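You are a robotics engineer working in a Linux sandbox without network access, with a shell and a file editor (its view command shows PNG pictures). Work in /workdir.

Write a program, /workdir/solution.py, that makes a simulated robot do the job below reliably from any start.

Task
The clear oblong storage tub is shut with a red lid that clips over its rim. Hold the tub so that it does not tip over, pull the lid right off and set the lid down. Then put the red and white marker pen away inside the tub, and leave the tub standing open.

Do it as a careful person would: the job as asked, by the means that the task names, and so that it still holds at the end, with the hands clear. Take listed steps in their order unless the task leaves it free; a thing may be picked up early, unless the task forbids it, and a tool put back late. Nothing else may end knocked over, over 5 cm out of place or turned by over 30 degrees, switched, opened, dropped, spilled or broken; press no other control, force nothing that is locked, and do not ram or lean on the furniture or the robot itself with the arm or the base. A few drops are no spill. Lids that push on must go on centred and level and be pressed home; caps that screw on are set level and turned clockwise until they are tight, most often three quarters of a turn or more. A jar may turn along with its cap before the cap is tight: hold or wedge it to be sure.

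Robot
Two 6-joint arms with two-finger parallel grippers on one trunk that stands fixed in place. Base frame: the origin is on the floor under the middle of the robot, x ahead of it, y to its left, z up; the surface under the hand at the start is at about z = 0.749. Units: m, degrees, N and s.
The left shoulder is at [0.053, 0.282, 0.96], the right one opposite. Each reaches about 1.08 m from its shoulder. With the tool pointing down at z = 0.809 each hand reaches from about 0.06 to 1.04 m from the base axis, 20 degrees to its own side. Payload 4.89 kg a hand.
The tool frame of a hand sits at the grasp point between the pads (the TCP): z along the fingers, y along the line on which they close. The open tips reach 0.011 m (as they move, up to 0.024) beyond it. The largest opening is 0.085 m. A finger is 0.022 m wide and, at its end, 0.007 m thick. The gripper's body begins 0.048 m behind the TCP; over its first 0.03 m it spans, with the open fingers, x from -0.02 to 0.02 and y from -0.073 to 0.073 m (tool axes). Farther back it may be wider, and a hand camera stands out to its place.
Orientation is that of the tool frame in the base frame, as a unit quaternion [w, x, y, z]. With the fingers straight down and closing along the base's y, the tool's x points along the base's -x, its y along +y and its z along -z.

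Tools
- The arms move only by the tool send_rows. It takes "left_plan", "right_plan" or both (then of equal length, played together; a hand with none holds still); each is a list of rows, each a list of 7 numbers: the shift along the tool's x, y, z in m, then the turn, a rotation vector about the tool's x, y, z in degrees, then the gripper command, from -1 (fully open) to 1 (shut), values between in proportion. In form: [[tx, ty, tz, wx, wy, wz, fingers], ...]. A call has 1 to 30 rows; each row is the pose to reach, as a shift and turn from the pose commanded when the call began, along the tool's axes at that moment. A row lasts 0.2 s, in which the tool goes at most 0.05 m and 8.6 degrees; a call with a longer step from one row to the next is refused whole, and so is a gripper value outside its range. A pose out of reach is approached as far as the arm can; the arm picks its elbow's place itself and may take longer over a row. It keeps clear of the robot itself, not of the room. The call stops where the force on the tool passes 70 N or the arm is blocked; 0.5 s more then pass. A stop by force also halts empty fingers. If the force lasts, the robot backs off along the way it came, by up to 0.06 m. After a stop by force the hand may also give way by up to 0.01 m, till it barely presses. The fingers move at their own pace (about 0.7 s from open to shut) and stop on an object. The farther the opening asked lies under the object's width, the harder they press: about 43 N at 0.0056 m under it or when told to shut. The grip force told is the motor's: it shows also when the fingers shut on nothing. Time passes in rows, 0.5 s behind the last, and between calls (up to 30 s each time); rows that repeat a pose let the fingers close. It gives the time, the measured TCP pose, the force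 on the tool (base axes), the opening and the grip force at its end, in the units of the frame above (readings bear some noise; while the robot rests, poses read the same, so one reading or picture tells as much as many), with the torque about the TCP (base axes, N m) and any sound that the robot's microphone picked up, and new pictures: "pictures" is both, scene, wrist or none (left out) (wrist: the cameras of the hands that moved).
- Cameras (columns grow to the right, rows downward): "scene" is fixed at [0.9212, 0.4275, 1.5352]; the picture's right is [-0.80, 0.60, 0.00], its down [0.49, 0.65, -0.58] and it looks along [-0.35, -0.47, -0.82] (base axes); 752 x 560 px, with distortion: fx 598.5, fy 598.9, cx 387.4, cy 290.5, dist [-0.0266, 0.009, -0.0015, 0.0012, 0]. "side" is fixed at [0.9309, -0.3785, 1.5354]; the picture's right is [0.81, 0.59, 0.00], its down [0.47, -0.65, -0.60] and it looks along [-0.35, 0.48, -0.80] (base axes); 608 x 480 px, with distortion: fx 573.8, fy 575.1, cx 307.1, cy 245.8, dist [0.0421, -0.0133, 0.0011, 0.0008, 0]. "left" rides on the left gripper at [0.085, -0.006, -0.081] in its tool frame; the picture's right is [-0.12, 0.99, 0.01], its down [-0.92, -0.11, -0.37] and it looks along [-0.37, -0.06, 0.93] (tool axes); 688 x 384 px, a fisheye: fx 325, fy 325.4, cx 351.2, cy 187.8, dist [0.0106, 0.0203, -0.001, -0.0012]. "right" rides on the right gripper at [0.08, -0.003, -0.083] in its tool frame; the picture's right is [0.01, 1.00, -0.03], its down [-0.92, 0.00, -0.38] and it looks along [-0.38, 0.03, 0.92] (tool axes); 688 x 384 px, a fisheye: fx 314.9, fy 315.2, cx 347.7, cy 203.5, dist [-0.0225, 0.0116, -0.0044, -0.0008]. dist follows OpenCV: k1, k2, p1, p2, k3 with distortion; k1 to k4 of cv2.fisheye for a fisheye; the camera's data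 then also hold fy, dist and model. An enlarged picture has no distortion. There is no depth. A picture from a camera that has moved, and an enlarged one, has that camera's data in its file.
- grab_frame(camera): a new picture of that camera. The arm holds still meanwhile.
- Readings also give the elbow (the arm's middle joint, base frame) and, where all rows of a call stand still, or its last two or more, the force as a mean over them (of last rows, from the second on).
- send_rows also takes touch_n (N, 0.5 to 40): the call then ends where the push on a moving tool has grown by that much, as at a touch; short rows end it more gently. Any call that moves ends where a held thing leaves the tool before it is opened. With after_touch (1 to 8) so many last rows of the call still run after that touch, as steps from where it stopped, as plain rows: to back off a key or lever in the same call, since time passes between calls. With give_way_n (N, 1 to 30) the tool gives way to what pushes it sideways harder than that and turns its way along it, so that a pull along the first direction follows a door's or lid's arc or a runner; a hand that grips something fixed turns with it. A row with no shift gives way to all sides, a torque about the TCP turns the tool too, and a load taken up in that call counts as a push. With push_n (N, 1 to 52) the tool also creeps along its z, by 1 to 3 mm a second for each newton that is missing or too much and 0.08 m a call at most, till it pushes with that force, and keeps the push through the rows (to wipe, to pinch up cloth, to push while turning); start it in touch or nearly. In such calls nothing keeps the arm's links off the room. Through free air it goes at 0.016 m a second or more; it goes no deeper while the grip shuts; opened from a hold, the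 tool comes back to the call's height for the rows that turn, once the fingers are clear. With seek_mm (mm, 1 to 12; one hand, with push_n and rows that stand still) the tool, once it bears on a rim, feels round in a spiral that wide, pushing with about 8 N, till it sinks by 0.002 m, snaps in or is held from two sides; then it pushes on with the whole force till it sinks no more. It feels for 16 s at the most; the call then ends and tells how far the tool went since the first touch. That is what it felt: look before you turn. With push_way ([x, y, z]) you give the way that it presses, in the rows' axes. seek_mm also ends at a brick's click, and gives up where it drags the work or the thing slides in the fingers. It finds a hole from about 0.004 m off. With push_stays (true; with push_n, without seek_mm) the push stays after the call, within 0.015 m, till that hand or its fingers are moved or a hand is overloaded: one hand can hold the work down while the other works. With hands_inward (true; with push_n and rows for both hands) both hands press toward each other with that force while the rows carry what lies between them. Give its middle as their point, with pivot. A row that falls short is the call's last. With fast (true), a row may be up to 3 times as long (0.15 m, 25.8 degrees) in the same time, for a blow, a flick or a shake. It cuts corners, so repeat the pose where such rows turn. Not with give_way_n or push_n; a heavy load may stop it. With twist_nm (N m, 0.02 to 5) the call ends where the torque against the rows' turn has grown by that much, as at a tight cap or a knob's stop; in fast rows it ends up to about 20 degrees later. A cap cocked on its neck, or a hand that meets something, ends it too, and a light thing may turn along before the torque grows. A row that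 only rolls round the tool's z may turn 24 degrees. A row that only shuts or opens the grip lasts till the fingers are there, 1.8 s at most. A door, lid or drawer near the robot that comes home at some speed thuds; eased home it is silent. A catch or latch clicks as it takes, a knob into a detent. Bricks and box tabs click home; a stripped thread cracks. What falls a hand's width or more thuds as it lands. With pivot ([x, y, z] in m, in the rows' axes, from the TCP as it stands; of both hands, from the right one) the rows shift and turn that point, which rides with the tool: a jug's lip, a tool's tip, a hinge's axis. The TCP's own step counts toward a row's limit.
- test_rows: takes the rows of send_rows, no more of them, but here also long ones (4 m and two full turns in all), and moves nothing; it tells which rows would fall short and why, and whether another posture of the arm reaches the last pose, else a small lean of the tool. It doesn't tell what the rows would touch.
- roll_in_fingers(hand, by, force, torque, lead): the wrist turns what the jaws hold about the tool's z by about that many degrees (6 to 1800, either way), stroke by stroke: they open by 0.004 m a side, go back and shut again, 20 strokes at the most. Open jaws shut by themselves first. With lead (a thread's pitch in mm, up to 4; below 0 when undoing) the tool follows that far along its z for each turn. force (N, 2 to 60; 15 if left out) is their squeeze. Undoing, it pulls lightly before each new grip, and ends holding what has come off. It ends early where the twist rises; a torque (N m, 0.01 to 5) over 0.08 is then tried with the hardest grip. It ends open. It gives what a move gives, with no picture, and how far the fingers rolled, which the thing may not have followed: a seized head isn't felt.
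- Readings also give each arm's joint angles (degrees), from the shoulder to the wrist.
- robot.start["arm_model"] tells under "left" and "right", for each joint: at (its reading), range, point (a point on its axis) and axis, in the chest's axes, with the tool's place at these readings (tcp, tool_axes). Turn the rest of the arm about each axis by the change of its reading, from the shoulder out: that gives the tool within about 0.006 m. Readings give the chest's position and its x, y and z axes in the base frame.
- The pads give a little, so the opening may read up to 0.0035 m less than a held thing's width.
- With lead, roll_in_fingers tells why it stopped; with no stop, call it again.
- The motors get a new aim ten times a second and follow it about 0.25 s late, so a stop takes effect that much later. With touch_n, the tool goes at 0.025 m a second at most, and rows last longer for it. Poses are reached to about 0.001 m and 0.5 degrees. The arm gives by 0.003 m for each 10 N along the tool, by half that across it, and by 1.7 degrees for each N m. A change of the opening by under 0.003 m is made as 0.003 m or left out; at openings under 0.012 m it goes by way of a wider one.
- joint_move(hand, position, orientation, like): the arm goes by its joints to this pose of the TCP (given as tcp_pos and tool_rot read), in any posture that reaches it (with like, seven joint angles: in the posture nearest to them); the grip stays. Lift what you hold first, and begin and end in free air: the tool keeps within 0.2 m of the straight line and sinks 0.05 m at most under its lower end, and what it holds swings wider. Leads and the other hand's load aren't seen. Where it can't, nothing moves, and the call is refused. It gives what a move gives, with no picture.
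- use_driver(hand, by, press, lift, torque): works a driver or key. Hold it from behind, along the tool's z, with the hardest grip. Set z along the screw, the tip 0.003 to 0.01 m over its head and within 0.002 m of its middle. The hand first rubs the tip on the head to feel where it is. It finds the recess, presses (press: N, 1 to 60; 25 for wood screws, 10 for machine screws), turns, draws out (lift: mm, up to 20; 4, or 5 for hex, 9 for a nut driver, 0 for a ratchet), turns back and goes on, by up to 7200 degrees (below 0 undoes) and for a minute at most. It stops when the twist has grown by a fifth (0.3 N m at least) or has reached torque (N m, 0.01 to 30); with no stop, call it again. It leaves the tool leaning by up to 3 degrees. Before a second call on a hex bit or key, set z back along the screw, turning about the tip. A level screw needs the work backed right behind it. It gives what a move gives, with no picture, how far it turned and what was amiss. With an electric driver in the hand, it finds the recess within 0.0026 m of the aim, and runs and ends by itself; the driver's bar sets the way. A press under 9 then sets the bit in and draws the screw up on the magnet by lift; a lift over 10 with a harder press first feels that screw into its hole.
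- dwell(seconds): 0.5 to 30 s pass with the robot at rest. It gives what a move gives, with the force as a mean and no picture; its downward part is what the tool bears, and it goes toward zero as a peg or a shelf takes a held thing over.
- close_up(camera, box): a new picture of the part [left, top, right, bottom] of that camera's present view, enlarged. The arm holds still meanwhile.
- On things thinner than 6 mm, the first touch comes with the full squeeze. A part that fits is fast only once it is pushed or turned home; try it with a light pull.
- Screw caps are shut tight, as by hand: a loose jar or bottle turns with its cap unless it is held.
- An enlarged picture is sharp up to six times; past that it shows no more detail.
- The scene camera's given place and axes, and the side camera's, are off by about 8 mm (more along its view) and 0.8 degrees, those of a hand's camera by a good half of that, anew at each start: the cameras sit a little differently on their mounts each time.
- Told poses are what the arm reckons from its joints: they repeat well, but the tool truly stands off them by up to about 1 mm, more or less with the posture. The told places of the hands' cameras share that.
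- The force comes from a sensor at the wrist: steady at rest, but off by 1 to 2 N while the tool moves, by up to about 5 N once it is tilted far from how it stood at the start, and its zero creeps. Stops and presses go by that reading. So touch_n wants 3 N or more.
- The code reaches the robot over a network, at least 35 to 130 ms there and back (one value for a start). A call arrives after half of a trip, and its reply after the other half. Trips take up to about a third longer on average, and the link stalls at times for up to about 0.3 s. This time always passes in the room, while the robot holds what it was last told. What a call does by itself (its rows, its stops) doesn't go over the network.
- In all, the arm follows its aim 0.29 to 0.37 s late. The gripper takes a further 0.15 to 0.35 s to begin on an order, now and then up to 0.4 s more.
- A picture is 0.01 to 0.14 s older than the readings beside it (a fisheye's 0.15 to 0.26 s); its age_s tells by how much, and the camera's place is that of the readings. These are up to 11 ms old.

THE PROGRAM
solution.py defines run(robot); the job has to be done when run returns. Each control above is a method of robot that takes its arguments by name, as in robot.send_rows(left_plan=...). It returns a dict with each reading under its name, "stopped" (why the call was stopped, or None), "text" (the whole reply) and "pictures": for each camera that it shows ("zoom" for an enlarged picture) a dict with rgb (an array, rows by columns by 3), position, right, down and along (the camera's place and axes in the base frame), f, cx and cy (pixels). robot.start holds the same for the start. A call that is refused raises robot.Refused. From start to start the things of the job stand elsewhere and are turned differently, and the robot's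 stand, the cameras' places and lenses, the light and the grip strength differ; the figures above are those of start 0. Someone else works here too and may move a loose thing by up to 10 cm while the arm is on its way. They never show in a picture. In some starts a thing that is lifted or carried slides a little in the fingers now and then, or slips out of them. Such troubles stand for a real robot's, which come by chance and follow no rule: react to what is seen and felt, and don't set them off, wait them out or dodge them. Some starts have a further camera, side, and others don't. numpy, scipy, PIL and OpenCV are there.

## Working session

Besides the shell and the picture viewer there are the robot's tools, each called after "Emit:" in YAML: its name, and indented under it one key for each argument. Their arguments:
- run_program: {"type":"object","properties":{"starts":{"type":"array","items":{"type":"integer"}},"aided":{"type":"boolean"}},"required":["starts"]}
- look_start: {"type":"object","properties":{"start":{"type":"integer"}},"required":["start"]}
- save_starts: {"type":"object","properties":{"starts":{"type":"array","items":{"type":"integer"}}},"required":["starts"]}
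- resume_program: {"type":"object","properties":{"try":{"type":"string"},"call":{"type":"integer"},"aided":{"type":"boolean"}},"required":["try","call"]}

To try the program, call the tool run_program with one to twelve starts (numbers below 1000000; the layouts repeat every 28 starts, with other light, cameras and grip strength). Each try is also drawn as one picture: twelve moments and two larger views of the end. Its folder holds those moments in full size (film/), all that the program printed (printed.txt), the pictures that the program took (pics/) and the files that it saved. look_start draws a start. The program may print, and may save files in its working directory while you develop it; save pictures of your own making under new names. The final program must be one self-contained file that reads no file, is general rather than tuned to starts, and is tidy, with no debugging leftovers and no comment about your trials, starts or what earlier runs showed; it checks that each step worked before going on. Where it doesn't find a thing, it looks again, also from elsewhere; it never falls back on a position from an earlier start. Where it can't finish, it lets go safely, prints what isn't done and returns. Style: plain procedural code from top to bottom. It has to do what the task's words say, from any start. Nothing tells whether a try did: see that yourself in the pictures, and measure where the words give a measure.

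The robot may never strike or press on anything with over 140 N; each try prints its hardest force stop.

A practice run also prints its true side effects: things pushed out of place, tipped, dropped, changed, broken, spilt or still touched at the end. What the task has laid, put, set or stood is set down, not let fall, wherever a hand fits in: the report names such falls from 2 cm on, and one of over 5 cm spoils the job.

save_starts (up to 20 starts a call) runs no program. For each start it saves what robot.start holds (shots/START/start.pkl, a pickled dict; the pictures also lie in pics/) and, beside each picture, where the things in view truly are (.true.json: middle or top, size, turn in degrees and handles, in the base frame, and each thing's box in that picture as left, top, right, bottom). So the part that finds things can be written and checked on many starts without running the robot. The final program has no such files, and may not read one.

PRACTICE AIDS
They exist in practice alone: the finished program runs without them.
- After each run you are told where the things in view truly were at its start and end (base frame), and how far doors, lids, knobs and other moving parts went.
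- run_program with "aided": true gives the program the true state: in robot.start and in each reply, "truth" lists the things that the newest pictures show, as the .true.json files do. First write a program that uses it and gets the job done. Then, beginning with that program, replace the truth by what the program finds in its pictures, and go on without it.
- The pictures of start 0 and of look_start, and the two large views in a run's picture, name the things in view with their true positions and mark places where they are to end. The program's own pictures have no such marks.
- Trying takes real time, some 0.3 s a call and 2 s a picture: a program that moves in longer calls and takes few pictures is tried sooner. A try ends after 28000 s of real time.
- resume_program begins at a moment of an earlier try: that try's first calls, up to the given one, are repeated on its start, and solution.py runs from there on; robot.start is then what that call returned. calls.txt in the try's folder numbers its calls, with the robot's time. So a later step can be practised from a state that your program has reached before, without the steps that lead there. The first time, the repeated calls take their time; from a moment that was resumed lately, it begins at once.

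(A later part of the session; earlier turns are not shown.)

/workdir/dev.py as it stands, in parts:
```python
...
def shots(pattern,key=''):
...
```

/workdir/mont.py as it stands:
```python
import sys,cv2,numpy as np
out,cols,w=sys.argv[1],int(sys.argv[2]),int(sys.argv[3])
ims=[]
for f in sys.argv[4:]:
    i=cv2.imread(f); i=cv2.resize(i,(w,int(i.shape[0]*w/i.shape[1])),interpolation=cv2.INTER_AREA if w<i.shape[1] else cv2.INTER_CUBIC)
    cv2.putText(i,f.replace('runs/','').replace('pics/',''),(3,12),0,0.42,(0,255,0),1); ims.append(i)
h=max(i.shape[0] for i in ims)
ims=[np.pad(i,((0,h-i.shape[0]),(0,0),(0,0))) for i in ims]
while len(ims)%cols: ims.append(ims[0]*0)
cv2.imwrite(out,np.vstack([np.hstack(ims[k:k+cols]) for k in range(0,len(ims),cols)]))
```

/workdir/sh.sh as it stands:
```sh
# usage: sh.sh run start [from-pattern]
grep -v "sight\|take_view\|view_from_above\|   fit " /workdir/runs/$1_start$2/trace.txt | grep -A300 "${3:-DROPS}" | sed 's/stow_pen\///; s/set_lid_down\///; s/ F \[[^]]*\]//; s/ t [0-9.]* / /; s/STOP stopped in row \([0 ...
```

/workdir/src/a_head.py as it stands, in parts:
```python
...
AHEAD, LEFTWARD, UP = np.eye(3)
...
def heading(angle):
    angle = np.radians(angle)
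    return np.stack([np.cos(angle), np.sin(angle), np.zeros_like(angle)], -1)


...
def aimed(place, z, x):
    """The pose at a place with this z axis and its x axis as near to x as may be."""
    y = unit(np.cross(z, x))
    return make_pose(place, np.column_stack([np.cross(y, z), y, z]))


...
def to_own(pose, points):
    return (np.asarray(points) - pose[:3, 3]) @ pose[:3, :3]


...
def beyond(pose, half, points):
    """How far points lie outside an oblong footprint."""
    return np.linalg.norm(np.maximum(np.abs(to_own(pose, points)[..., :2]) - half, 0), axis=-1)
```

```bash
cd /workdir; sh sh.sh 022 56; ls runs/022_start56 runs/022_start56/film; cat runs/022_start56/printed.txt
```

```text
DROPS []
4 survey/rest/swing_to r [0.3893, -0.4199, 1.1003] w 0.0851  
6 hold_tub/view_shut_tub/swing_to l [0.8076, 0.1366, 0.9803] w 0.0851  
9 hold_tub/view_shut_tub/swing_to l [0.8133, 0.2022, 0.9803] w 0.0851  
12 hold_tub/view_shut_tub/swing_to l [0.8764, 0.1851, 0.9798] w 0.0851  
15 hold_tub/swing_to l [0.7568, 0.2781, 0.9345] w 0.0851  
17 hold_tub/close_in_on_tub/close_in_on_tub/move l [0.7563, 0.2771, 0.834] w 0.0851  
19 hold_tub/close_in_on_tub/close_in_on_tub/move l [0.7676, 0.2608, 0.7708] w 0.0851  
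21 hold_tub/close_in_on_tub/close_in_on_tub/move l [0.809, 0.1979, 0.7703] w 0.0851  
23 hold_tub/close_in_on_tub/close_in_on_tub/set_jaws l [0.8094, 0.1982, 0.7705] w 0.0772  
24 hold_tub/close_in_on_tub/slide_tub/travel/move l [0.9011, 0.1921, 0.7707] w 0.0772  
25 hold_tub/close_in_on_tub/leave_tub/set_jaws l [0.9011, 0.1921, 0.7707] w 0.0851  
26 hold_tub/close_in_on_tub/leave_tub/travel/move l [0.8568, 0.2528, 0.7693] w 0.0851  
27 hold_tub/close_in_on_tub/leave_tub/travel/move l [0.8466, 0.2708, 0.9307] w 0.0851  
DEV MOVED TUB [0.0561 0.0749 0.     0.     0.     2.0312]
28 hold_tub/close_in_on_tub/travel/move l [0.7568, 0.2767, 0.9338] w 0.0851  
29 hold_tub/close_in_on_tub/close_in_on_tub/move l [0.7558, 0.2781, 0.8345] w 0.0851  
31 hold_tub/leave_tub/set_jaws l [0.7558, 0.278, 0.8346] w 0.0851  
32 hold_tub/leave_tub/travel/move l [0.7567, 0.277, 0.9351] w 0.0851  
33 hold_tub/view_shut_tub/swing_to l [0.7928, 0.1402, 0.9832] w 0.0851  
36 hold_tub/view_shut_tub/swing_to l [0.887, 0.1951, 0.9798] w 0.0851  
39 hold_tub/view_shut_tub/swing_to l [0.9186, 0.197, 0.9833] w 0.0851  
42 hold_tub/swing_to l [0.8471, 0.2699, 0.9293] w 0.0851  
44 hold_tub/close_in_on_tub/close_in_on_tub/move l [0.8465, 0.2693, 0.8287] w 0.0851  
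46 hold_tub/close_in_on_tub/close_in_on_tub/move l [0.8584, 0.2533, 0.7705] w 0.0851  
48 hold_tub/close_in_on_tub/close_in_on_tub/move l [0.9009, 0.1918, 0.7702] w 0.0851  
50 hold_tub/close_in_on_tub/close_in_on_tub/set_jaws l [0.9015, 0.1923, 0.7707] w 0.0777  
51 pull_lid_off/chart_strip/swing_to r [0.6645, 0.0243, 1.0824] w 0.0851  
     edge [0.8308 0.2523 0.7492] yaw -45.8 pitch 0.0 tub depth 0.142
     CHOICE reach the lid with the other hand [ 0.02  0.03 -5.  ] room 0.023 0.1s
54 pull_lid_off/slide_tub/travel/move l [0.8697, 0.2012, 0.7712] w 0.0777  
55 pull_lid_off/swing_to r [0.7413, 0.0622, 1.0125] w 0.0851  
57 pull_lid_off/travel/move r [0.8064, 0.1072, 0.8427] w 0.0367  
58 pull_lid_off/move r [0.8435, 0.1288, 0.8174] w 0.0367  
59 pull_lid_off/set_jaws r [0.8434, 0.1288, 0.8175] w 0.0205  
60 pull_lid_off/move r [0.8588, 0.1377, 0.877] w 0.0205  ['heard: pop']
     CHOICE set the lid down [  0.44   0.1  -75.  ] room 0.024 0.7s
63 lay_lid/move r [0.5211, -0.1101, 0.8117] w 0.0205  
64 lay_lid/move r [0.5224, -0.1111, 0.8091] w 0.0205  
65 lay_lid/move r [0.5225, -0.1109, 0.7781] w 0.0205 TOUCH 19
66 withdraw_opener/unclamp/move r [0.5259, -0.1139, 0.7847] w 0.0361  
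67 withdraw_opener/unclamp/travel/move r [0.4928, -0.0924, 0.7858] w 0.0361  
68 withdraw_opener/move r [0.4928, -0.0933, 0.9292] w 0.0361  
69 withdraw_opener/swing_to r [0.4359, -0.1348, 1.0642] w 0.0361  
72 withdraw_opener/rest/swing_to r [0.3895, -0.4199, 1.1001] w 0.0361  
74 release_tub/slide_tub/travel/move l [0.9016, 0.1914, 0.7707] w 0.0772  
75 release_tub/leave_tub/set_jaws l [0.9013, 0.1915, 0.7696] w 0.0851  
76 release_tub/leave_tub/travel/move l [0.8587, 0.2538, 0.7706] w 0.0851  
77 release_tub/leave_tub/travel/move l [0.8479, 0.27, 0.9301] w 0.0851  
     LOCATED pen [ 0.7134 -0.1722  0.7578] yaw 30.6 pitch 1.2 tilt 1 | true [0.714, -0.175, 0.758] 31.0 tilt 0 z [0.749, 0.767]
     CHOICE reach down to a loose thing [-1  0  5] room 0.025 0.0s
87 pick_pen_up/hover_over/swing_to l [0.6246, -0.0784, 0.8948] w 0.0851  
89 pick_pen_up/hover_over/travel/move l [0.7099, -0.1665, 0.8346] w 0.0361  
     close [ 0.7633 -0.1426  0.7582] yaw 30.6 pitch -0.0 | true [0.757, -0.212, 0.758] 30.0 tilt 18 z [0.746, 0.769]
91 rise_open/move l [0.7098, -0.1662, 0.8993] w 0.0361  
92 rise_open/set_jaws l [0.7098, -0.1662, 0.8993] w 0.0851  
     LOCATED pen [ 0.7557 -0.2093  0.7588] yaw 30.1 pitch 1.0 tilt 1 | true [0.757, -0.212, 0.758] 30.0 tilt 18 z [0.746, 0.769]
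     CHOICE reach down to a loose thing [-1  0 10] room -0.013 0.1s
102 pick_pen_up/hover_over/swing_to l [0.6242, -0.0688, 0.8952] w 0.0851  
104 pick_pen_up/hover_over/travel/move l [0.7491, -0.198, 0.8361] w 0.0361  
     close [ 0.7557 -0.2093  0.7582] yaw 30.1 pitch -0.0 | true [0.757, -0.212, 0.758] 30.0 tilt 18 z [0.746, 0.769]
106 pick_pen_up/reach_down/move l [0.7539, -0.2035, 0.8015] w 0.0361 TOUCH 16
107 rise_open/move l [0.7525, -0.2032, 0.8967] w 0.0352  
108 rise_open/set_jaws l [0.7517, -0.2027, 0.8947] w 0.0807  
     LOCATED pen [ 0.7563 -0.2096  0.7571] yaw 29.9 pitch 0.7 tilt 1 | true [0.757, -0.212, 0.758] 30.0 tilt 18 z [0.746, 0.769]
     CHOICE reach down to a loose thing [-1  0 10] room -0.014 0.1s
118 pick_pen_up/hover_over/swing_to l [0.6244, -0.0694, 0.8956] w 0.0851  ['heard: thud']
120 pick_pen_up/hover_over/travel/move l [0.75, -0.1973, 0.8361] w 0.0363  
     close [ 0.7563 -0.2096  0.7582] yaw 29.9 pitch -0.0 | true [0.757, -0.212, 0.758] 30.0 tilt 18 z [0.746, 0.769]
122 pick_pen_up/reach_down/move l [0.7552, -0.2071, 0.7762] w 0.0363  
     close [ 0.7567 -0.21    0.7582] yaw 30.1 pitch 0.0 | true [0.757, -0.212, 0.758] 30.0 tilt 18 z [0.746, 0.769]
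124 pick_pen_up/set_jaws l [0.7551, -0.2071, 0.7762] w 0.0167  
     CHOICE bring the pen to the tub [-1  4] room -0.014 0.3s
125 put_pen_in/move l [0.6532, -0.0639, 0.8185] w 0.0167  
126 put_pen_in/move l [0.9309, 0.1495, 0.8664] w 0.0167  
127 put_pen_in/move l [0.9309, 0.1494, 0.8664] w 0.0167  
     close [0.9304 0.1493 0.848 ] yaw -55.9 pitch 4.0 | true [0.93, 0.147, 0.847] -55.0 tilt 31 z [0.83, 0.865]
129 put_pen_in/move l [0.9311, 0.1494, 0.8201] w 0.0167  
130 put_pen_in/let_pen_go/move l [0.9306, 0.1489, 0.7882] w 0.0167 TOUCH 20
131 put_pen_in/let_pen_go/move l [0.9305, 0.1488, 0.7906] w 0.024  
132 rise_open/move l [0.9308, 0.1487, 0.8988] w 0.0244  
133 rise_open/set_jaws l [0.9308, 0.1487, 0.8988] w 0.0851  
     LOCATED pen [0.9314 0.1472 0.7626] yaw -55.5 pitch -0.5 tilt 1 | true [0.93, 0.146, 0.761] -55.0 tilt 36 z [0.748, 0.775]
143 rest/swing_to l [0.3899, 0.4202, 1.1002] w 0.0851  
runs/022_start56:
calls.txt
chart.png
film
film.png
log.pkl
pics
printed.txt
solution.py
trace.txt

runs/022_start56/film:
00_0s.png
01_7s.png
02_34s.png
03_54s.png
04_74s.png
05_93s.png
06_116s.png
07_141s.png
08_167s.png
09_200s.png
10_255s.png
11_287s.png
The lid lies on the table, and the pen is inside the open tub.
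```

```bash
cd /workdir; cat runs/022_start37/trace.txt | cut -c1-220; cat dev.py
```

```text
DROPS []
1 survey/search/look/take_view scene
     sight lid 0.96 [0.5786 0.6076 0.801 ] yaw -2.7 pitch 0.0 | true [0.572, 0.601, 0.8] -3.0 tilt 0 z [0.792, 0.808]
2 survey/search/look/take_view scene
     sight pen 0.75 [0.5978 0.3175 0.759 ] yaw -7.4 pitch 0.0 | true [0.584, 0.317, 0.75] -7.0 tilt 0 z [0.741, 0.759]
3 survey/rest/swing_to r t 3.7 [0.39, -0.4199, 1.0995] F [0.2, 0.5, 0.2] w 0.0853  
5 hold_tub/view_shut_tub/swing_to l t 7.2 [0.5843, 0.5566, 0.9792] F [0.3, 0.2, 0.2] w 0.0853  
7 hold_tub/view_shut_tub/take_view left
     sight lid 0.80 [0.5707 0.5999 0.801 ] yaw -2.7 pitch 0.0 | true [0.572, 0.601, 0.8] -3.0 tilt 0 z [0.792, 0.808]
8 hold_tub/view_shut_tub/swing_to l t 11.1 [0.5218, 0.5859, 0.9799] F [0.1, -0.2, 0.2] w 0.0853  
10 hold_tub/view_shut_tub/take_view left
     sight lid 0.96 [0.5676 0.6025 0.801 ] yaw 176.9 pitch 0.0 | true [0.572, 0.601, 0.8] -3.0 tilt 0 z [0.792, 0.808]
11 hold_tub/view_shut_tub/swing_to l t 14.9 [0.5448, 0.6485, 0.9792] F [-0.5, 0.6, -0.1] w 0.0853  
13 hold_tub/view_shut_tub/take_view left
     sight lid 0.94 [0.5701 0.6055 0.801 ] yaw -2.6 pitch 0.0 | true [0.572, 0.601, 0.8] -3.0 tilt 0 z [0.792, 0.808]
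     fit lid 3 [0.5708 0.6026 0.8021] yaw -3.1 pitch 0.0 share 0.96 [-0.0008 -0.0011 -0.0129 -0.8401  0.2054  0.305 ] | true [0.572, 0.601, 0.8] -3.0 tilt 0 z [0.792, 0.808]
14 let_go/set_jaws l t 17.6 [0.5447, 0.6484, 0.9792] F [-0.2, 0.6, 0.1] w 0.0853  
15 let_go/move l t 22.8 [0.5451, 0.6484, 1.0796] F [0.3, 0.3, -0.1] w 0.0853  
16 let_go/set_jaws r t 24.1 [0.3904, -0.4196, 1.0995] F [0.4, 0.3, 0.2] w 0.0853  
17 let_go/move r t 29.4 [0.3898, -0.4194, 1.2] F [-0.3, 0.0, -0.4] w 0.0853  
import glob,pickle,time,sys,json
exec(''.join(open(f).read() for f in sorted(glob.glob('/workdir/src/[a-y]_*.py'))))
np.set_printoptions(precision=4,suppress=True,linewidth=200)
def logs():
    for f in sorted(glob.glob('/workdir/runs/013*/**/log.pkl',recursive=True)):
        log,st=pickle.load(open(f,'rb')); T={t['name']:t for t in st['truth']}
        yield f.split('/')[3],log,st,T
def tubpose(t): return aimed(np.array([*t['centre'][:2],(t['foot_top_z'][0]+t['centre'][2]-0.0303+t['foot_top_z'][1]-0.0606)/3]),UP,heading(t['yaw']))
def err(a,b):
    s=step_between(a,b if a[:3,0]@b[:3,0]>0 else stepped(b,np.array([0,0,0,0,0,180.]))); return np.r_[s[:3]*1000,s[5]].round(1)
def loadpic(f):
    d=json.load(open(f.replace('.png','.json'))); d={k:(np.array(v) if isinstance(v,list) else v) for k,v in d.items()}
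    d['rgb']=cv2.imread(f)[:,:,::-1].copy(); return d
def ortho(v,pose,hx,hy,res=0.0002,z=0):
    xs,ys=np.arange(-hx,hx,res),np.arange(hy,-hy,-res)
    g=np.stack([*np.meshgrid(xs,ys),np.full((len(ys),len(xs)),z)],-1)
    return np.uint8(np.clip(np.nan_to_num(read_pixels(v.colour,project(v,to_base(pose,g)))),0,255))[:,:,::-1].copy()
def shots(pattern,key=''):
    for d in sorted(glob.glob('/workdir/runs/'+pattern)):
        try: log=pickle.load(open(d+'/log.pkl','rb'))
        except Exception: continue
        files=[f for f in sorted(glob.glob(d+'/pics/*.png')) if '/000_' not in f][-len(log):]
        for (n,who,cam,lens,truth,mount,tools),f0 in zip(log,files):
            if key in who+':'+cam:
                f=[f0]; assert cam in f0
                if f: yield SimpleNamespace(name=f"{d.split('/')[-1]}/{n}",who=who,cam=cam,view=make_view({**lens,'rgb':cv2.imread(f[0])[:,:,::-1].copy()},mount),T={t['name']:t for t in truth or []},tools=tools,file=f[0])
def rebuild(d):
    from tr import truth
    ss=list(shots(d)); n=int(d.split('start')[1])%28; st=pickle.load(open(f'/workdir/shots/{n if n<14 else 0}/start.pkl','rb'))
    top=[s for s in ss if 'view_shut_tub' in s.who][-3:]; strip=[s for s in ss if 'chart_strip' in s.who][0]
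    T={k:v for s in ss[:ss.index(strip)+1] for k,v in s.T.items()} if 0 else {k:v for s in [ss[0],ss[1],*top,strip] for k,v in s.T.items()}
    job=begin(SimpleNamespace(start=st)); job.holder,job.opener,job.side,job.flip='left','right',1,-1
    job.now=dict(st); job.now['left_joint angles']=[0,0,0,0,0,-30,0]
    job.tub=job.home=facing_away(job,tubpose(T['trimmings tub'])); p=T['marker pen']; job.pen=aimed(np.array(p['centre']),UP,heading(p['yaw']))
    job.table=chart_table([s.view for s in top+[strip]],job.tub,job.pen); return job
def pose_at(arm,j):
    side=np.sign(arm.offset); pan,lean,_,bend,q4,q5,q6=j
    ahead=heading(side*pan); across=np.cross(UP,ahead)
    cuff=arm.base+arm.upper*dipped(ahead,lean-90)+arm.fore*dipped(ahead,lean+bend-90)
    link=dipped(ahead,lean+bend-q4)
    z=side*across*np.cos(np.radians(q5))+np.cross(across,link)*np.sin(np.radians(q5))
    return stepped(aimed(cuff+arm.offset*across+arm.link*link+arm.tool*z,z,-link),np.array([0,0,0,0,0,side*q6]))
def bulge(arm,p,f,q,g):
    a,b=posture(arm,p,f).joints,posture(arm,q,g).joints
    assert gap(pose_at(arm,a),p)[1]<0.1 and gap(pose_at(arm,b),q)[0]<1e-3,(gap(pose_at(arm,a),p),gap(pose_at(arm,b),q))
    P=np.array([pose_at(arm,a+(b-a)*t)[:3,3] for t in np.linspace(0,1,21)]); d=P[-1]-P[0]
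    t=np.clip((P-P[0])@d/(d@d),0,1)
    return round(float(np.linalg.norm(P-P[0]-t[:,None]*d,axis=1).max()),3),round(float(min(P[0,2],P[-1,2])-P[:,2].min()),3)
```

```bash
cd /workdir; ls runs/022_start56/pics/*.png | tr '\n' ' '; python3 - <<'E'
from dev import *
for s in shots('022_start56'): print(s.name,s.who,s.file.split('/')[-1])
E
```

```text
runs/022_start56/pics/000_left.png runs/022_start56/pics/000_right.png runs/022_start56/pics/000_scene.png runs/022_start56/pics/000_side.png runs/022_start56/pics/001_scene.png runs/022_start56/pics/002_scene.png runs/022_start56/pics/003_side.png runs/022_start56/pics/009_left.png runs/022_start56/pics/013_left.png runs/022_start56/pics/016_left.png runs/022_start56/pics/022_left.png runs/022_start56/pics/024_left.png runs/022_start56/pics/027_left.png runs/022_start56/pics/038_left.png runs/022_start56/pics/044_left.png runs/022_start56/pics/048_left.png runs/022_start56/pics/051_left.png runs/022_start56/pics/057_left.png runs/022_start56/pics/059_left.png runs/022_start56/pics/062_left.png runs/022_start56/pics/067_right.png runs/022_start56/pics/078_scene.png runs/022_start56/pics/079_side.png runs/022_start56/pics/091_right.png runs/022_start56/pics/102_left.png runs/022_start56/pics/105_left.png runs/022_start56/pics/109_left.png runs/022_start56/pics/113_left.png runs/022_start56/pics/119_left.png runs/022_start56/pics/123_left.png runs/022_start56/pics/126_left.png runs/022_start56/pics/131_left.png runs/022_start56/pics/138_left.png runs/022_start56/pics/141_left.png runs/022_start56/pics/145_left.png runs/022_start56/pics/149_left.png runs/022_start56/pics/152_left.png runs/022_start56/pics/158_left.png runs/022_start56/pics/167_left.png runs/022_start56/pics/170_left.png runs/022_start56/pics/173_left.png 022_start56/1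 survey/search/look/take_view 001_scene.png
022_start56/2 survey/search/look/take_view 002_scene.png
022_start56/3 survey/search/look/take_view 003_side.png
022_start56/8 hold_tub/view_shut_tub/take_view 009_left.png
022_start56/11 hold_tub/view_shut_tub/take_view 013_left.png
022_start56/14 hold_tub/view_shut_tub/take_view 016_left.png
022_start56/18 hold_tub/close_in_on_tub/close_in_on_tub/take_view 022_left.png
022_start56/20 hold_tub/close_in_on_tub/close_in_on_tub/take_view 024_left.png
022_start56/22 hold_tub/close_in_on_tub/close_in_on_tub/take_view 027_left.png
022_start56/30 hold_tub/close_in_on_tub/close_in_on_tub/take_view 038_left.png
022_start56/35 hold_tub/view_shut_tub/take_view 044_left.png
022_start56/38 hold_tub/view_shut_tub/take_view 048_left.png
022_start56/41 hold_tub/view_shut_tub/take_view 051_left.png
022_start56/45 hold_tub/close_in_on_tub/close_in_on_tub/take_view 057_left.png
022_start56/47 hold_tub/close_in_on_tub/close_in_on_tub/take_view 059_left.png
022_start56/49 hold_tub/close_in_on_tub/close_in_on_tub/take_view 062_left.png
022_start56/53 pull_lid_off/chart_strip/take_view 067_right.png
022_start56/61 set_lid_down/lay_lid/look/take_view 078_scene.png
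022_start56/62 set_lid_down/lay_lid/look/take_view 079_side.png
022_start56/71 set_lid_down/withdraw_opener/take_view 091_right.png
022_start56/80 stow_pen/locate_tub/view_from_above/take_view 102_left.png
022_start56/83 stow_pen/locate/locate/view_from_above/take_view 105_left.png
022_start56/86 stow_pen/locate/locate/view_from_above/take_view 109_left.png
022_start56/90 stow_pen/pick_pen_up/pen_lies_still/take_view 113_left.png
022_start56/95 stow_pen/locate_tub/view_from_above/take_view 119_left.png
022_start56/98 stow_pen/locate/locate/view_from_above/take_view 123_left.png
022_start56/101 stow_pen/locate/locate/view_from_above/take_view 126_left.png
022_start56/105 stow_pen/pick_pen_up/pen_lies_still/take_view 131_left.png
022_start56/111 stow_pen/locate_tub/view_from_above/take_view 138_left.png
022_start56/114 stow_pen/locate/locate/view_from_above/take_view 141_left.png
022_start56/117 stow_pen/locate/locate/view_from_above/take_view 145_left.png
022_start56/121 stow_pen/pick_pen_up/pen_lies_still/take_view 149_left.png
022_start56/123 stow_pen/pick_pen_up/pen_lies_still/take_view 152_left.png
022_start56/128 stow_pen/put_pen_in/take_aim/take_view 158_left.png
022_start56/136 stow_pen/locate_tub/view_from_above/take_view 167_left.png
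022_start56/139 stow_pen/locate/locate/view_from_above/take_view 170_left.png
022_start56/142 stow_pen/locate/locate/view_from_above/take_view 173_left.png
```

View /workdir/runs/022_start56/film.png

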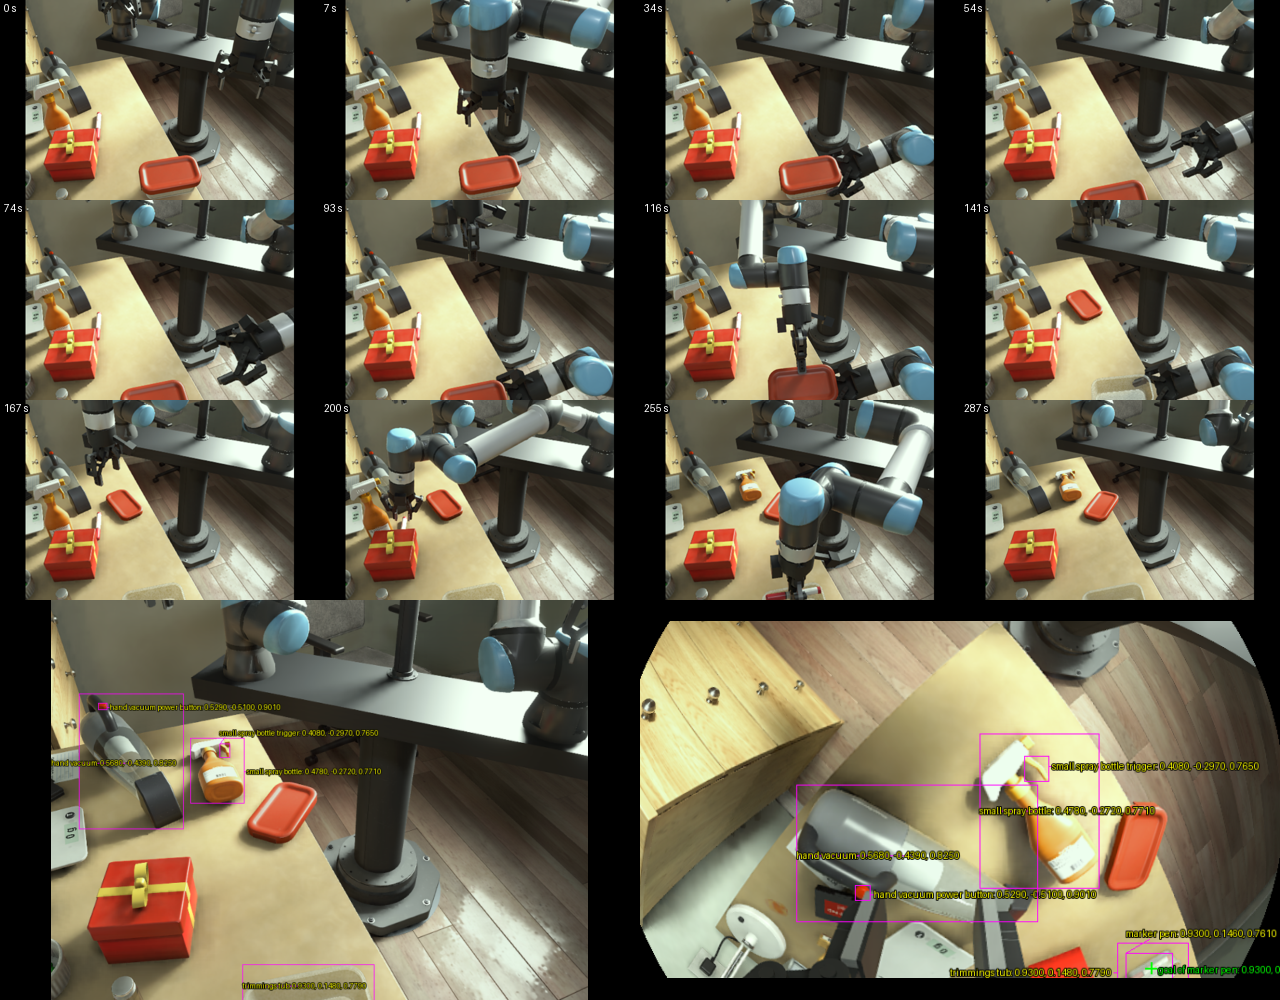

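```bash
cd /workdir; P=runs/022_start56/pics; python3 mont.py m0.png 3 600 $P/123_left.png $P/126_left.png $P/131_left.png $P/138_left.png $P/141_left.png $P/145_left.png; grep -n "^10[4-9]\|^11[0-9]" runs/022_start56/trace.txt | cut -c1-200
```

```text
130:104 stow_pen/pick_pen_up/hover_over/travel/move l t 199.7 [0.7491, -0.198, 0.8361] F [-0.8, 0.8, -0.3] w 0.0361  
131:105 stow_pen/pick_pen_up/pen_lies_still/take_view left
134:106 stow_pen/pick_pen_up/reach_down/move l t 203.6 [0.7539, -0.2035, 0.8015] F [-0.4, 0.8, -0.4] w 0.0361 STOP stopped in row 16 (left hand): the force on the tool changed by as much as was asked;
135:107 stow_pen/rise_open/move l t 206.1 [0.7525, -0.2032, 0.8967] F [-0.8, 0.4, -5.5] w 0.0352  
136:108 stow_pen/rise_open/set_jaws l t 213.0 [0.7517, -0.2027, 0.8947] F [-0.7, 0.1, -5.5] w 0.0807  
137:109 stow_pen/locate_tub/view_from_above/swing_to l t 216.0 [0.8724, 0.2132, 1.0073] F [-0.8, 0.4, -5.6] w 0.084  
138:111 stow_pen/locate_tub/view_from_above/take_view left
140:112 stow_pen/locate/locate/view_from_above/swing_to l t 219.7 [0.6531, -0.1919, 1.0003] F [-1.0, 0.6, -5.7] w 0.084  
141:114 stow_pen/locate/locate/view_from_above/take_view left
142:115 stow_pen/locate/locate/view_from_above/swing_to l t 223.8 [0.7443, -0.1087, 1.0024] F [-1.2, 1.0, -5.0] w 0.084  
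143:117 stow_pen/locate/locate/view_from_above/take_view left
152:118 stow_pen/pick_pen_up/hover_over/swing_to l t 229.3 [0.6244, -0.0694, 0.8956] F [-0.1, 0.0, 0.5] w 0.0851  ['heard: thud']
```

View /workdir/m0.png

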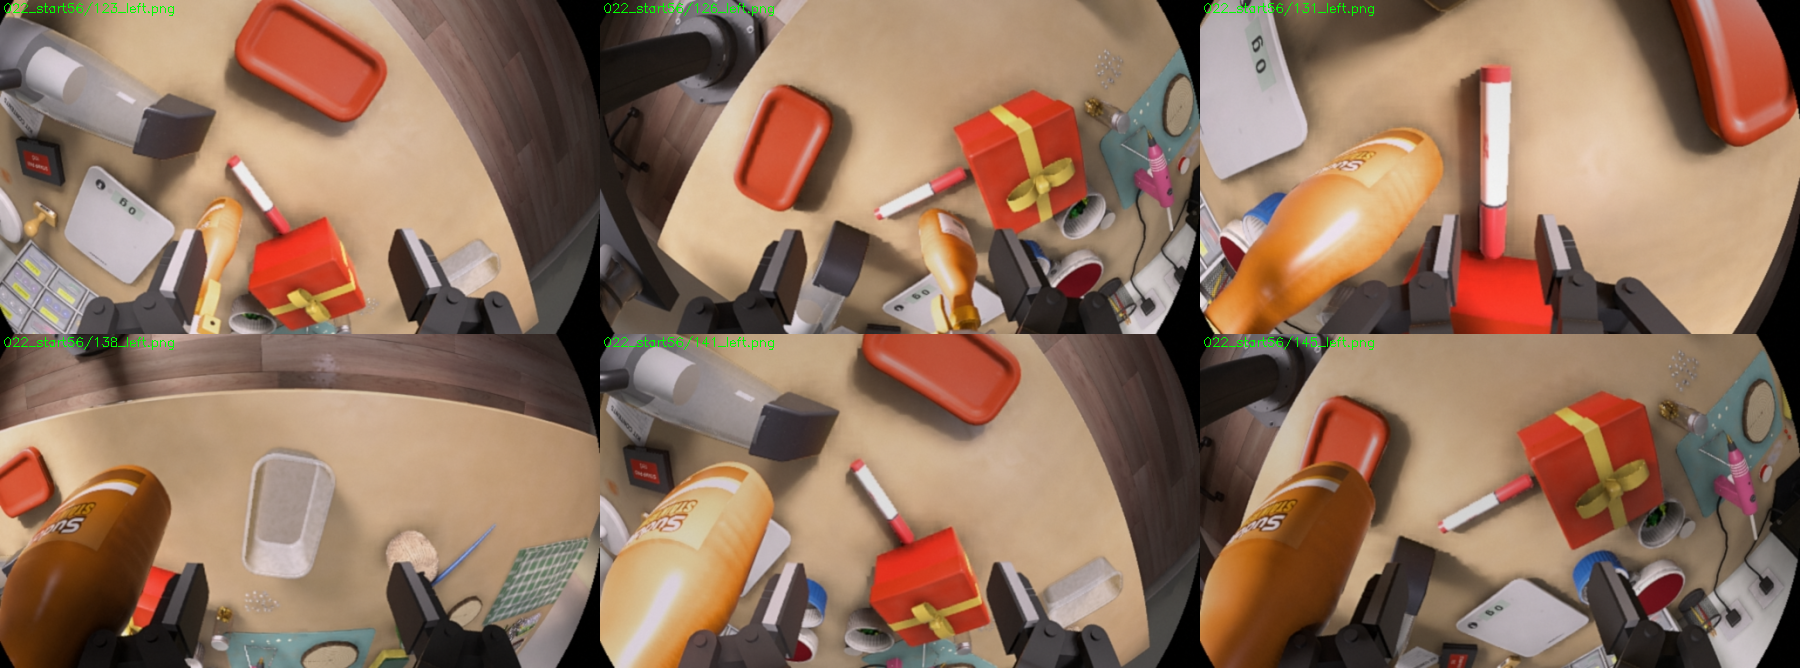

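```bash
cd /workdir; python3 - <<'E'
from dev import *
for s in shots('022_start56'):
    n=int(s.name.split('/')[1])
    if n in (1,3,101,105,111,114):
        for k,t in s.T.items():
            if 'spray' in k: print(n,k,{a:b for a,b in t.items() if a not in('name','box')}, 'in tool',to_own(s.tools['left'],np.array(t['centre'])))
E
python3 - <<'E'
import cv2
im=cv2.imread('/workdir/runs/022_start56/film/09_200s.png'); print(im.shape)
im2=cv2.imread('/workdir/runs/022_start56/film/01_7s.png')
h,w=im.shape[:2]
import numpy as np
a=cv2.resize(im[int(.1*h):int(.8*h),0:int(.45*w)],None,fx=2.2,fy=2.2,interpolation=cv2.INTER_CUBIC)
b=cv2.resize(im2[int(.1*h):int(.8*h),0:int(.7*w)],None,fx=2.2,fy=2.2,interpolation=cv2.INTER_CUBIC)
cv2.imwrite('/workdir/m0.png',np.hstack([a,b]))
E
```

```text
1 small spray bottle trigger {'centre': [0.765, -0.249, 0.929], 'handles': [[0.759, -0.245, 0.924]], 'moves': 'turns', 'axis': [-0.62, -0.78, 0.0], 'pivot': [0.768, -0.252, 0.952], 'now': -0.0, 'shut_open': [0.0, 20.0]} in tool [-0.0868 -0.5317  0.1014]
1 small spray bottle {'centre': [0.789, -0.268, 0.861], 'size': [0.099, 0.052, 0.225], 'yaw': -39.0, 'tilt': 0, 'foot_top_z': [0.749, 0.974]} in tool [-0.1108 -0.5507  0.1694]
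3 small spray bottle trigger {'centre': [0.765, -0.249, 0.929], 'handles': [[0.759, -0.245, 0.924]], 'moves': 'turns', 'axis': [-0.62, -0.78, 0.0], 'pivot': [0.768, -0.252, 0.952], 'now': -0.0, 'shut_open': [0.0, 20.0]} in tool [-0.0868 -0.5317  0.1014]
3 small spray bottle {'centre': [0.789, -0.268, 0.861], 'size': [0.099, 0.052, 0.225], 'yaw': -39.0, 'tilt': 0, 'foot_top_z': [0.749, 0.974]} in tool [-0.1108 -0.5507  0.1694]
101 small spray bottle trigger {'centre': [0.765, -0.249, 0.929], 'handles': [[0.759, -0.245, 0.924]], 'moves': 'turns', 'axis': [-0.62, -0.78, 0.0], 'pivot': [0.768, -0.252, 0.952], 'now': -0.0, 'shut_open': [0.0, 20.0]} in tool [-0.1627  0.0498  0.0801]
101 small spray bottle {'centre': [0.789, -0.268, 0.861], 'size': [0.099, 0.052, 0.225], 'yaw': -39.0, 'tilt': 0, 'foot_top_z': [0.749, 0.974]} in tool [-0.1814  0.0741  0.1481]
105 small spray bottle {'centre': [0.791, -0.274, 0.863], 'size': [0.099, 0.052, 0.225], 'yaw': -39.0, 'tilt': 3, 'foot_top_z': [0.748, 0.979]} in tool [ 0.002  -0.0902 -0.0111]
105 small spray bottle trigger {'centre': [0.769, -0.258, 0.933], 'handles': [[0.763, -0.254, 0.928]], 'moves': 'turns', 'axis': [-0.62, -0.78, -0.03], 'pivot': [0.772, -0.262, 0.955], 'now': -0.0, 'shut_open': [0.0, 20.0]} in tool [ 0.0131 -0.078  -0.0844]
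111 small spray bottle {'centre': [0.8, 0.149, 1.057], 'size': [0.099, 0.052, 0.225], 'yaw': -115.0, 'tilt': 6, 'foot_top_z': [0.941, 1.173]} in tool [ 0.0045 -0.0954 -0.0518]
111 small spray bottle trigger {'centre': [0.819, 0.177, 1.124], 'handles': [[0.821, 0.183, 1.118]], 'moves': 'turns', 'axis': [-0.9, 0.42, 0.09], 'pivot': [0.819, 0.173, 1.146], 'now': -0.0, 'shut_open': [0.0, 20.0]} in tool [ 0.0114 -0.0609 -0.1181]
114 small spray bottle {'centre': [0.642, -0.285, 1.055], 'size': [0.099, 0.052, 0.225], 'yaw': -71.0, 'tilt': 6, 'foot_top_z': [0.937, 1.173]} in tool [ 0.0068 -0.0965 -0.0512]
114 small spray bottle trigger {'centre': [0.633, -0.249, 1.12], 'handles': [[0.631, -0.243, 1.114]], 'moves': 'turns', 'axis': [-0.95, -0.32, 0.05], 'pivot': [0.635, -0.25, 1.143], 'now': -0.0, 'shut_open': [0.0, 20.0]} in tool [ 0.0121 -0.0634 -0.1181]
(400, 640, 3)
```

View /workdir/m0.png

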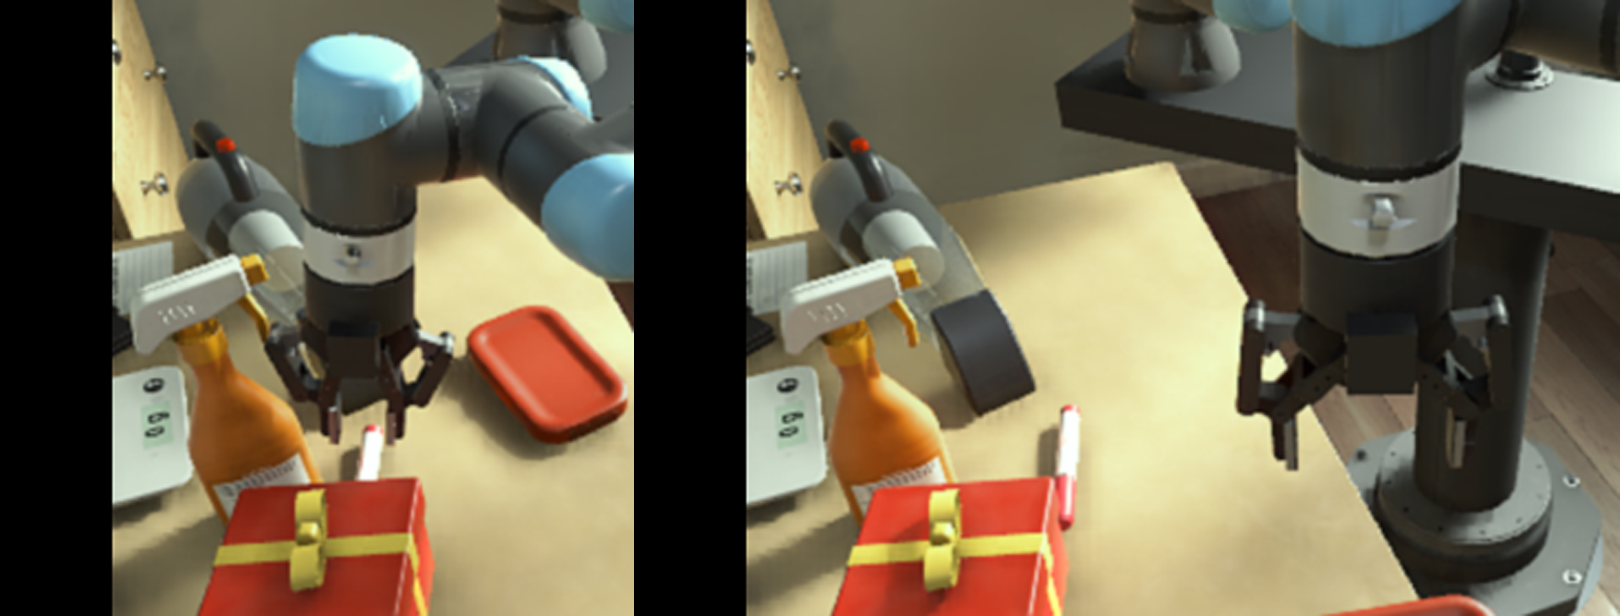

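```bash
cd /workdir; python3 - <<'E'
from dev import *
import collections
H=collections.defaultdict(list)
for n in range(14):
    T={}
    for f in glob.glob(f'shots/{n}/**/*.true.json',recursive=True):
        d=json.load(open(f)); d=d if isinstance(d,list) else d.get('things',d)
        for t in d: T[t['name']]=t
    tub=T['trimmings tub']; pen=T['marker pen']; z=tub['foot_top_z'][0]
    near=[]
    for k,t in T.items():
        if 'foot_top_z' in t and k not in('trimmings tub','marker pen','lid'):
            po=aimed(np.array(t['centre']),UP,heading(t['yaw'])); half=np.array(t['size'][:2])/2
            dp=beyond(po,half,np.array(pen['centre'])); dt=beyond(po,half,np.array(tub['centre']))
            H[k].append((round(t['foot_top_z'][1]-z,3),round(dp,2),round(dt,2),t['size']))
            near.append((round(float(dp),3),k,round(t['foot_top_z'][1]-z,2)))
    print(n,sorted(near)[:3])
for k,v in H.items(): print(k,len(v),'h',max(a[0] for a in v),'minpen',min(a[1] for a in v),'mintub',min(a[2] for a in v),v[0][3])
E
```

```text
0 [(0.067, 'small spray bottle', 0.22), (0.094, 'box lid', 0.11), (0.098, 'gift box', 0.09)]
1 [(0.191, 'hand vacuum', 0.16)]
2 [(0.123, 'box lid', 0.12), (0.127, 'gift box', 0.1), (0.15, 'small spray bottle', 0.22)]
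3 [(0.171, 'hand vacuum', 0.16), (0.245, 'small spray bottle', 0.22), (0.264, 'box lid', 0.12)]
4 [(0.107, 'box lid', 0.12), (0.111, 'gift box', 0.09), (0.163, 'small spray bottle', 0.22)]
5 [(0.175, 'small spray bottle', 0.22), (0.177, 'box lid', 0.12), (0.181, 'gift box', 0.09)]
6 [(0.174, 'hand vacuum', 0.16), (0.217, 'small spray bottle', 0.22), (0.256, 'box lid', 0.12)]
7 [(0.159, 'small spray bottle', 0.22), (0.241, 'hand vacuum', 0.16)]
8 [(0.173, 'box lid', 0.11), (0.219, 'small spray bottle', 0.22)]
9 [(0.13, 'small spray bottle', 0.22), (0.156, 'hand vacuum', 0.16)]
10 [(0.113, 'box lid', 0.12), (0.118, 'gift box', 0.1), (0.143, 'small spray bottle', 0.22)]
11 [(0.178, 'small spray bottle', 0.22), (0.203, 'box lid', 0.12), (0.253, 'hand vacuum', 0.16)]
12 [(0.143, 'hand vacuum', 0.16), (0.213, 'small spray bottle', 0.22), (0.258, 'box lid', 0.12)]
13 [(0.082, 'small spray bottle', 0.22), (0.109, 'hand vacuum', 0.16)]
small spray bottle 13 h 0.225 minpen 0.07 mintub 0.33 [0.099, 0.052, 0.225]
box lid 10 h 0.125 minpen 0.09 mintub 0.17 [0.129, 0.129, 0.048]
gift box 7 h 0.098 minpen 0.1 mintub 0.17 [0.121, 0.121, 0.09]
hand vacuum 13 h 0.156 minpen 0.11 mintub 0.43 [0.381, 0.104, 0.154]
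gold sequin jar cap 2 h 0.079 minpen 0.29 mintub 0.24 [0.028, 0.028, 0.012]
sequin dish 1 h 0.046 minpen 0.23 mintub 0.48 [0.09, 0.088, 0.046]
kitchen scale 1 h 0.018 minpen 0.19 mintub 0.5 [0.17, 0.22, 0.018]
light green pom-pom 1 h 0.017 minpen 0.29 mintub 0.42 [0.009, 0.009, 0.009]
gold sequin jar 1 h 0.076 minpen 0.38 mintub 0.24 [0.03, 0.03, 0.076]
```

```bash
cd /workdir; python3 - <<'E'
from dev import *
n=m=0
for d in sorted(glob.glob('runs/0[12]*')):
    try: log=pickle.load(open(d+'/log.pkl','rb')); log[0][6]
    except Exception: continue
    last=None; n+=1
    for (k,who,cam,lens,truth,mount,tools) in log:
        if 'take_aim' in who: break
        T={t['name']:t for t in truth or []}
        if 'marker pen' in T:
            p=T['marker pen']
            if last and np.linalg.norm(np.subtract(p['centre'],last['centre']))>0.01:
                print(d[5:],lastwho[-40:],'->',who[-40:],np.subtract(p['centre'],last['centre']).round(3),round(np.linalg.norm(np.subtract(p['centre'],last['centre'])),3),p['yaw']-last['yaw'],p['size']); break
            last=p; lastwho=who
print(n)
E
cat t.py; cat tr.py | head -30
```

```text
014_start0 stow_pen/pick_pen_up/take_view -> stow_pen/lower_pen/take_view [0.121 0.33  0.083] 0.361 -91.0 [0.135, 0.02, 0.018]
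015_start0 stow_pen/pick_pen_up/take_view -> stow_pen/lower_pen/take_view [0.123 0.33  0.082] 0.362 -89.0 [0.135, 0.02, 0.018]
015_start2 stow_pen/locate/look/take_view -> stow_pen/pick_pen_up/take_view [-0.039  0.039  0.001] 0.055 -11.0 [0.135, 0.02, 0.018]
015_start3 stow_pen/pick_pen_up/take_view -> stow_pen/lower_pen/take_view [0.287 0.369 0.084] 0.475 32.0 [0.135, 0.02, 0.018]
015_start5 stow_pen/pick_pen_up/take_view -> stow_pen/locate/look/take_view [ 0.104 -0.02  -0.001] 0.106 22.0 [0.135, 0.02, 0.018]
016_start1 pen/pick_pen_up/pen_lies_still/take_view -> stow_pen/lower_pen/aim_pen/take_view [0.22  0.246 0.079] 0.339 286.0 [0.135, 0.02, 0.018]
016_start4 pen/pick_pen_up/pen_lies_still/take_view -> stow_pen/lower_pen/aim_pen/take_view [0.12  0.178 0.077] 0.228 125.0 [0.135, 0.02, 0.018]
016_start9 pen/pick_pen_up/pen_lies_still/take_view -> stow_pen/lower_pen/aim_pen/take_view [-0.011  0.283  0.077] 0.293 4.0 [0.135, 0.02, 0.018]
017_start11 pen/locate_pen/view_from_above/take_view -> pen/pick_pen_up/pen_lies_still/take_view [ 0.056 -0.032  0.001] 0.065 -9.0 [0.135, 0.02, 0.018]
017_start12 pen/locate_pen/view_from_above/take_view -> pen/pick_pen_up/pen_lies_still/take_view [0.023 0.069 0.   ] 0.073 -3.0 [0.135, 0.02, 0.018]
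017_start13 pen/pick_pen_up/pen_lies_still/take_view -> stow_pen/lower_pen/aim_pen/take_view [0.147 0.335 0.078] 0.374 63.0 [0.135, 0.02, 0.018]
017_start28 pen/pick_pen_up/pen_lies_still/take_view -> stow_pen/lower_pen/aim_pen/take_view [0.123 0.329 0.08 ] 0.36 -87.0 [0.135, 0.02, 0.018]
017_start29 pen/locate_pen/view_from_above/take_view -> pen/pick_pen_up/pen_lies_still/take_view [0.066 0.048 0.   ] 0.082 -1.0 [0.135, 0.02, 0.018]
017_start30 pen/pick_pen_up/pen_lies_still/take_view -> stow_pen/lower_pen/aim_pen/take_view [0.088 0.188 0.079] 0.222 55.0 [0.135, 0.02, 0.018]
017_start6 pen/pick_pen_up/pen_lies_still/take_view -> stow_pen/lower_pen/aim_pen/take_view [0.265 0.208 0.077] 0.346 286.0 [0.135, 0.02, 0.018]
017_start7 pen/pick_pen_up/pen_lies_still/take_view -> stow_pen/lower_pen/aim_pen/take_view [0.092 0.184 0.08 ] 0.221 15.0 [0.135, 0.02, 0.018]
017_start8 pen/pick_pen_up/pen_lies_still/take_view -> stow_pen/lower_pen/aim_pen/take_view [0.122 0.155 0.079] 0.212 12.0 [0.135, 0.02, 0.018]
020_start10 pen/pick_pen_up/pen_lies_still/take_view -> pen/locate_tub/view_from_above/take_view [0.039 0.071 0.   ] 0.081 109.0 [0.135, 0.02, 0.018]
020_start28 pen/pick_pen_up/pen_lies_still/take_view -> pen/locate_tub/view_from_above/take_view [0.092 0.285 0.   ] 0.299 -89.0 [0.135, 0.02, 0.018]
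020_start31 pen/pick_pen_up/pen_lies_still/take_view -> pen/locate_tub/view_from_above/take_view [0.29  0.373 0.004] 0.472 216.0 [0.135, 0.02, 0.018]
021_start28 pen/pick_pen_up/pen_lies_still/take_view -> pen/locate_tub/view_from_above/take_view [0.066 0.266 0.   ] 0.274 -87.0 [0.135, 0.02, 0.018]
021_start32 pen/pick_pen_up/pen_lies_still/take_view -> pen/locate_tub/view_from_above/take_view [0.042 0.085 0.   ] 0.095 134.0 [0.135, 0.02, 0.018]
021_start34 pen/pick_pen_up/pen_lies_still/take_view -> pen/pick_pen_up/pen_lies_still/take_view [ 0.003 -0.079  0.001] 0.079 12.0 [0.135, 0.02, 0.018]
021_start35 pen/pick_pen_up/pen_lies_still/take_view -> pen/locate_tub/view_from_above/take_view [ 0.056  0.132 -0.001] 0.143 11.0 [0.135, 0.02, 0.018]
022_start39 pen/pick_pen_up/pen_lies_still/take_view -> pen/pick_pen_up/pen_lies_still/take_view [ 0.034 -0.059 -0.001] 0.068 0.0 [0.135, 0.02, 0.018]
022_start40 pen/pick_pen_up/pen_lies_still/take_view -> pen/locate_tub/view_from_above/take_view [ 0.059  0.035 -0.001] 0.069 250.0 [0.135, 0.02, 0.018]
022_start56 /locate/locate/view_from_above/take_view -> pen/pick_pen_up/pen_lies_still/take_view [ 0.043 -0.037  0.   ] 0.057 -1.0 [0.135, 0.02, 0.018]
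022_start57 /locate/locate/view_from_above/take_view -> pen/pick_pen_up/pen_lies_still/take_view [-0.093 -0.039  0.   ] 0.101 -3.0 [0.135, 0.02, 0.018]
36
from dev import *
rng=np.random.default_rng(0)
for n in (0,2,3,5,6,9):
    job=rebuild(f'015_start{n}'); h=job.home; pen0=job.pen; e=job.table.edge
    for k in range(5):
        job.home=job.tub=h if k==0 else e@aimed(np.array([rng.choice([0.08,0.08,0.14]),rng.uniform(-0.08,0.08),0]),UP,heading(rng.uniform(-25,25)))
        job.pen=pen0 if k==0 else e@aimed(np.array([rng.uniform(0.07,0.17),to_own(e,job.tub[:3,3])[1]-rng.uniform(0.19,0.45),0.009]),UP,heading(rng.uniform(0,360)))
        t=time.time()
        try:
            job.tub=plan_opening(job); r1=clearance(job,'right',opener_way(job,shifted(job.tub,LID_SEAT*UP)))
            job.lid=plan_lid_spot(job); r2=clearance(job,'right',lay_way(job,job.lid))
            print(n,k,step_between(e,job.home)[[0,1,5]].round(2),np.round(gap(job.home,job.tub),2),'%.3f %.3f'%(r1,r2),step_between(e,job.lid)[[0,1,5]].round(2),plan_pinch(job),'%.1fs'%(time.time()-t))
        except Setback as x:
            w=holder_way(job.home); print(n,k,x,step_between(e,job.home)[[0,1,5]].round(2),[bool(followed(job,'left',w,f)) for f in (-1,1)],[None if posture(job.arms['left'],p,-1) is None else posture(job.arms['left'],p,-1).joints.round() for p in w], job.home[:3,3], bearing(job.home[:3,0]))
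import json,glob,pickle,sys
def truth(s):
    d={}
    for f in glob.glob(f'/workdir/shots/{s}/pics/*.true.json'):
        for t in json.load(open(f))['things']: d[t['name']]=t
    return d
if __name__=='__main__':
  import os
  for s in sorted(map(int,os.listdir('shots'))):
    d=truth(s); st=pickle.load(open(f'shots/{s}/start.pkl','rb'))
    print(s,list(st['pictures']),st['left_tcp_pos'],st['right_tcp_pos'], st['pictures']['scene']['position'])
    for n in d:
        if 'tub' in n or n=='lid' or 'marker' in n: print('   ',n,d[n]['centre'],d[n]['size'],d[n]['yaw'],d[n]['foot_top_z'])
```

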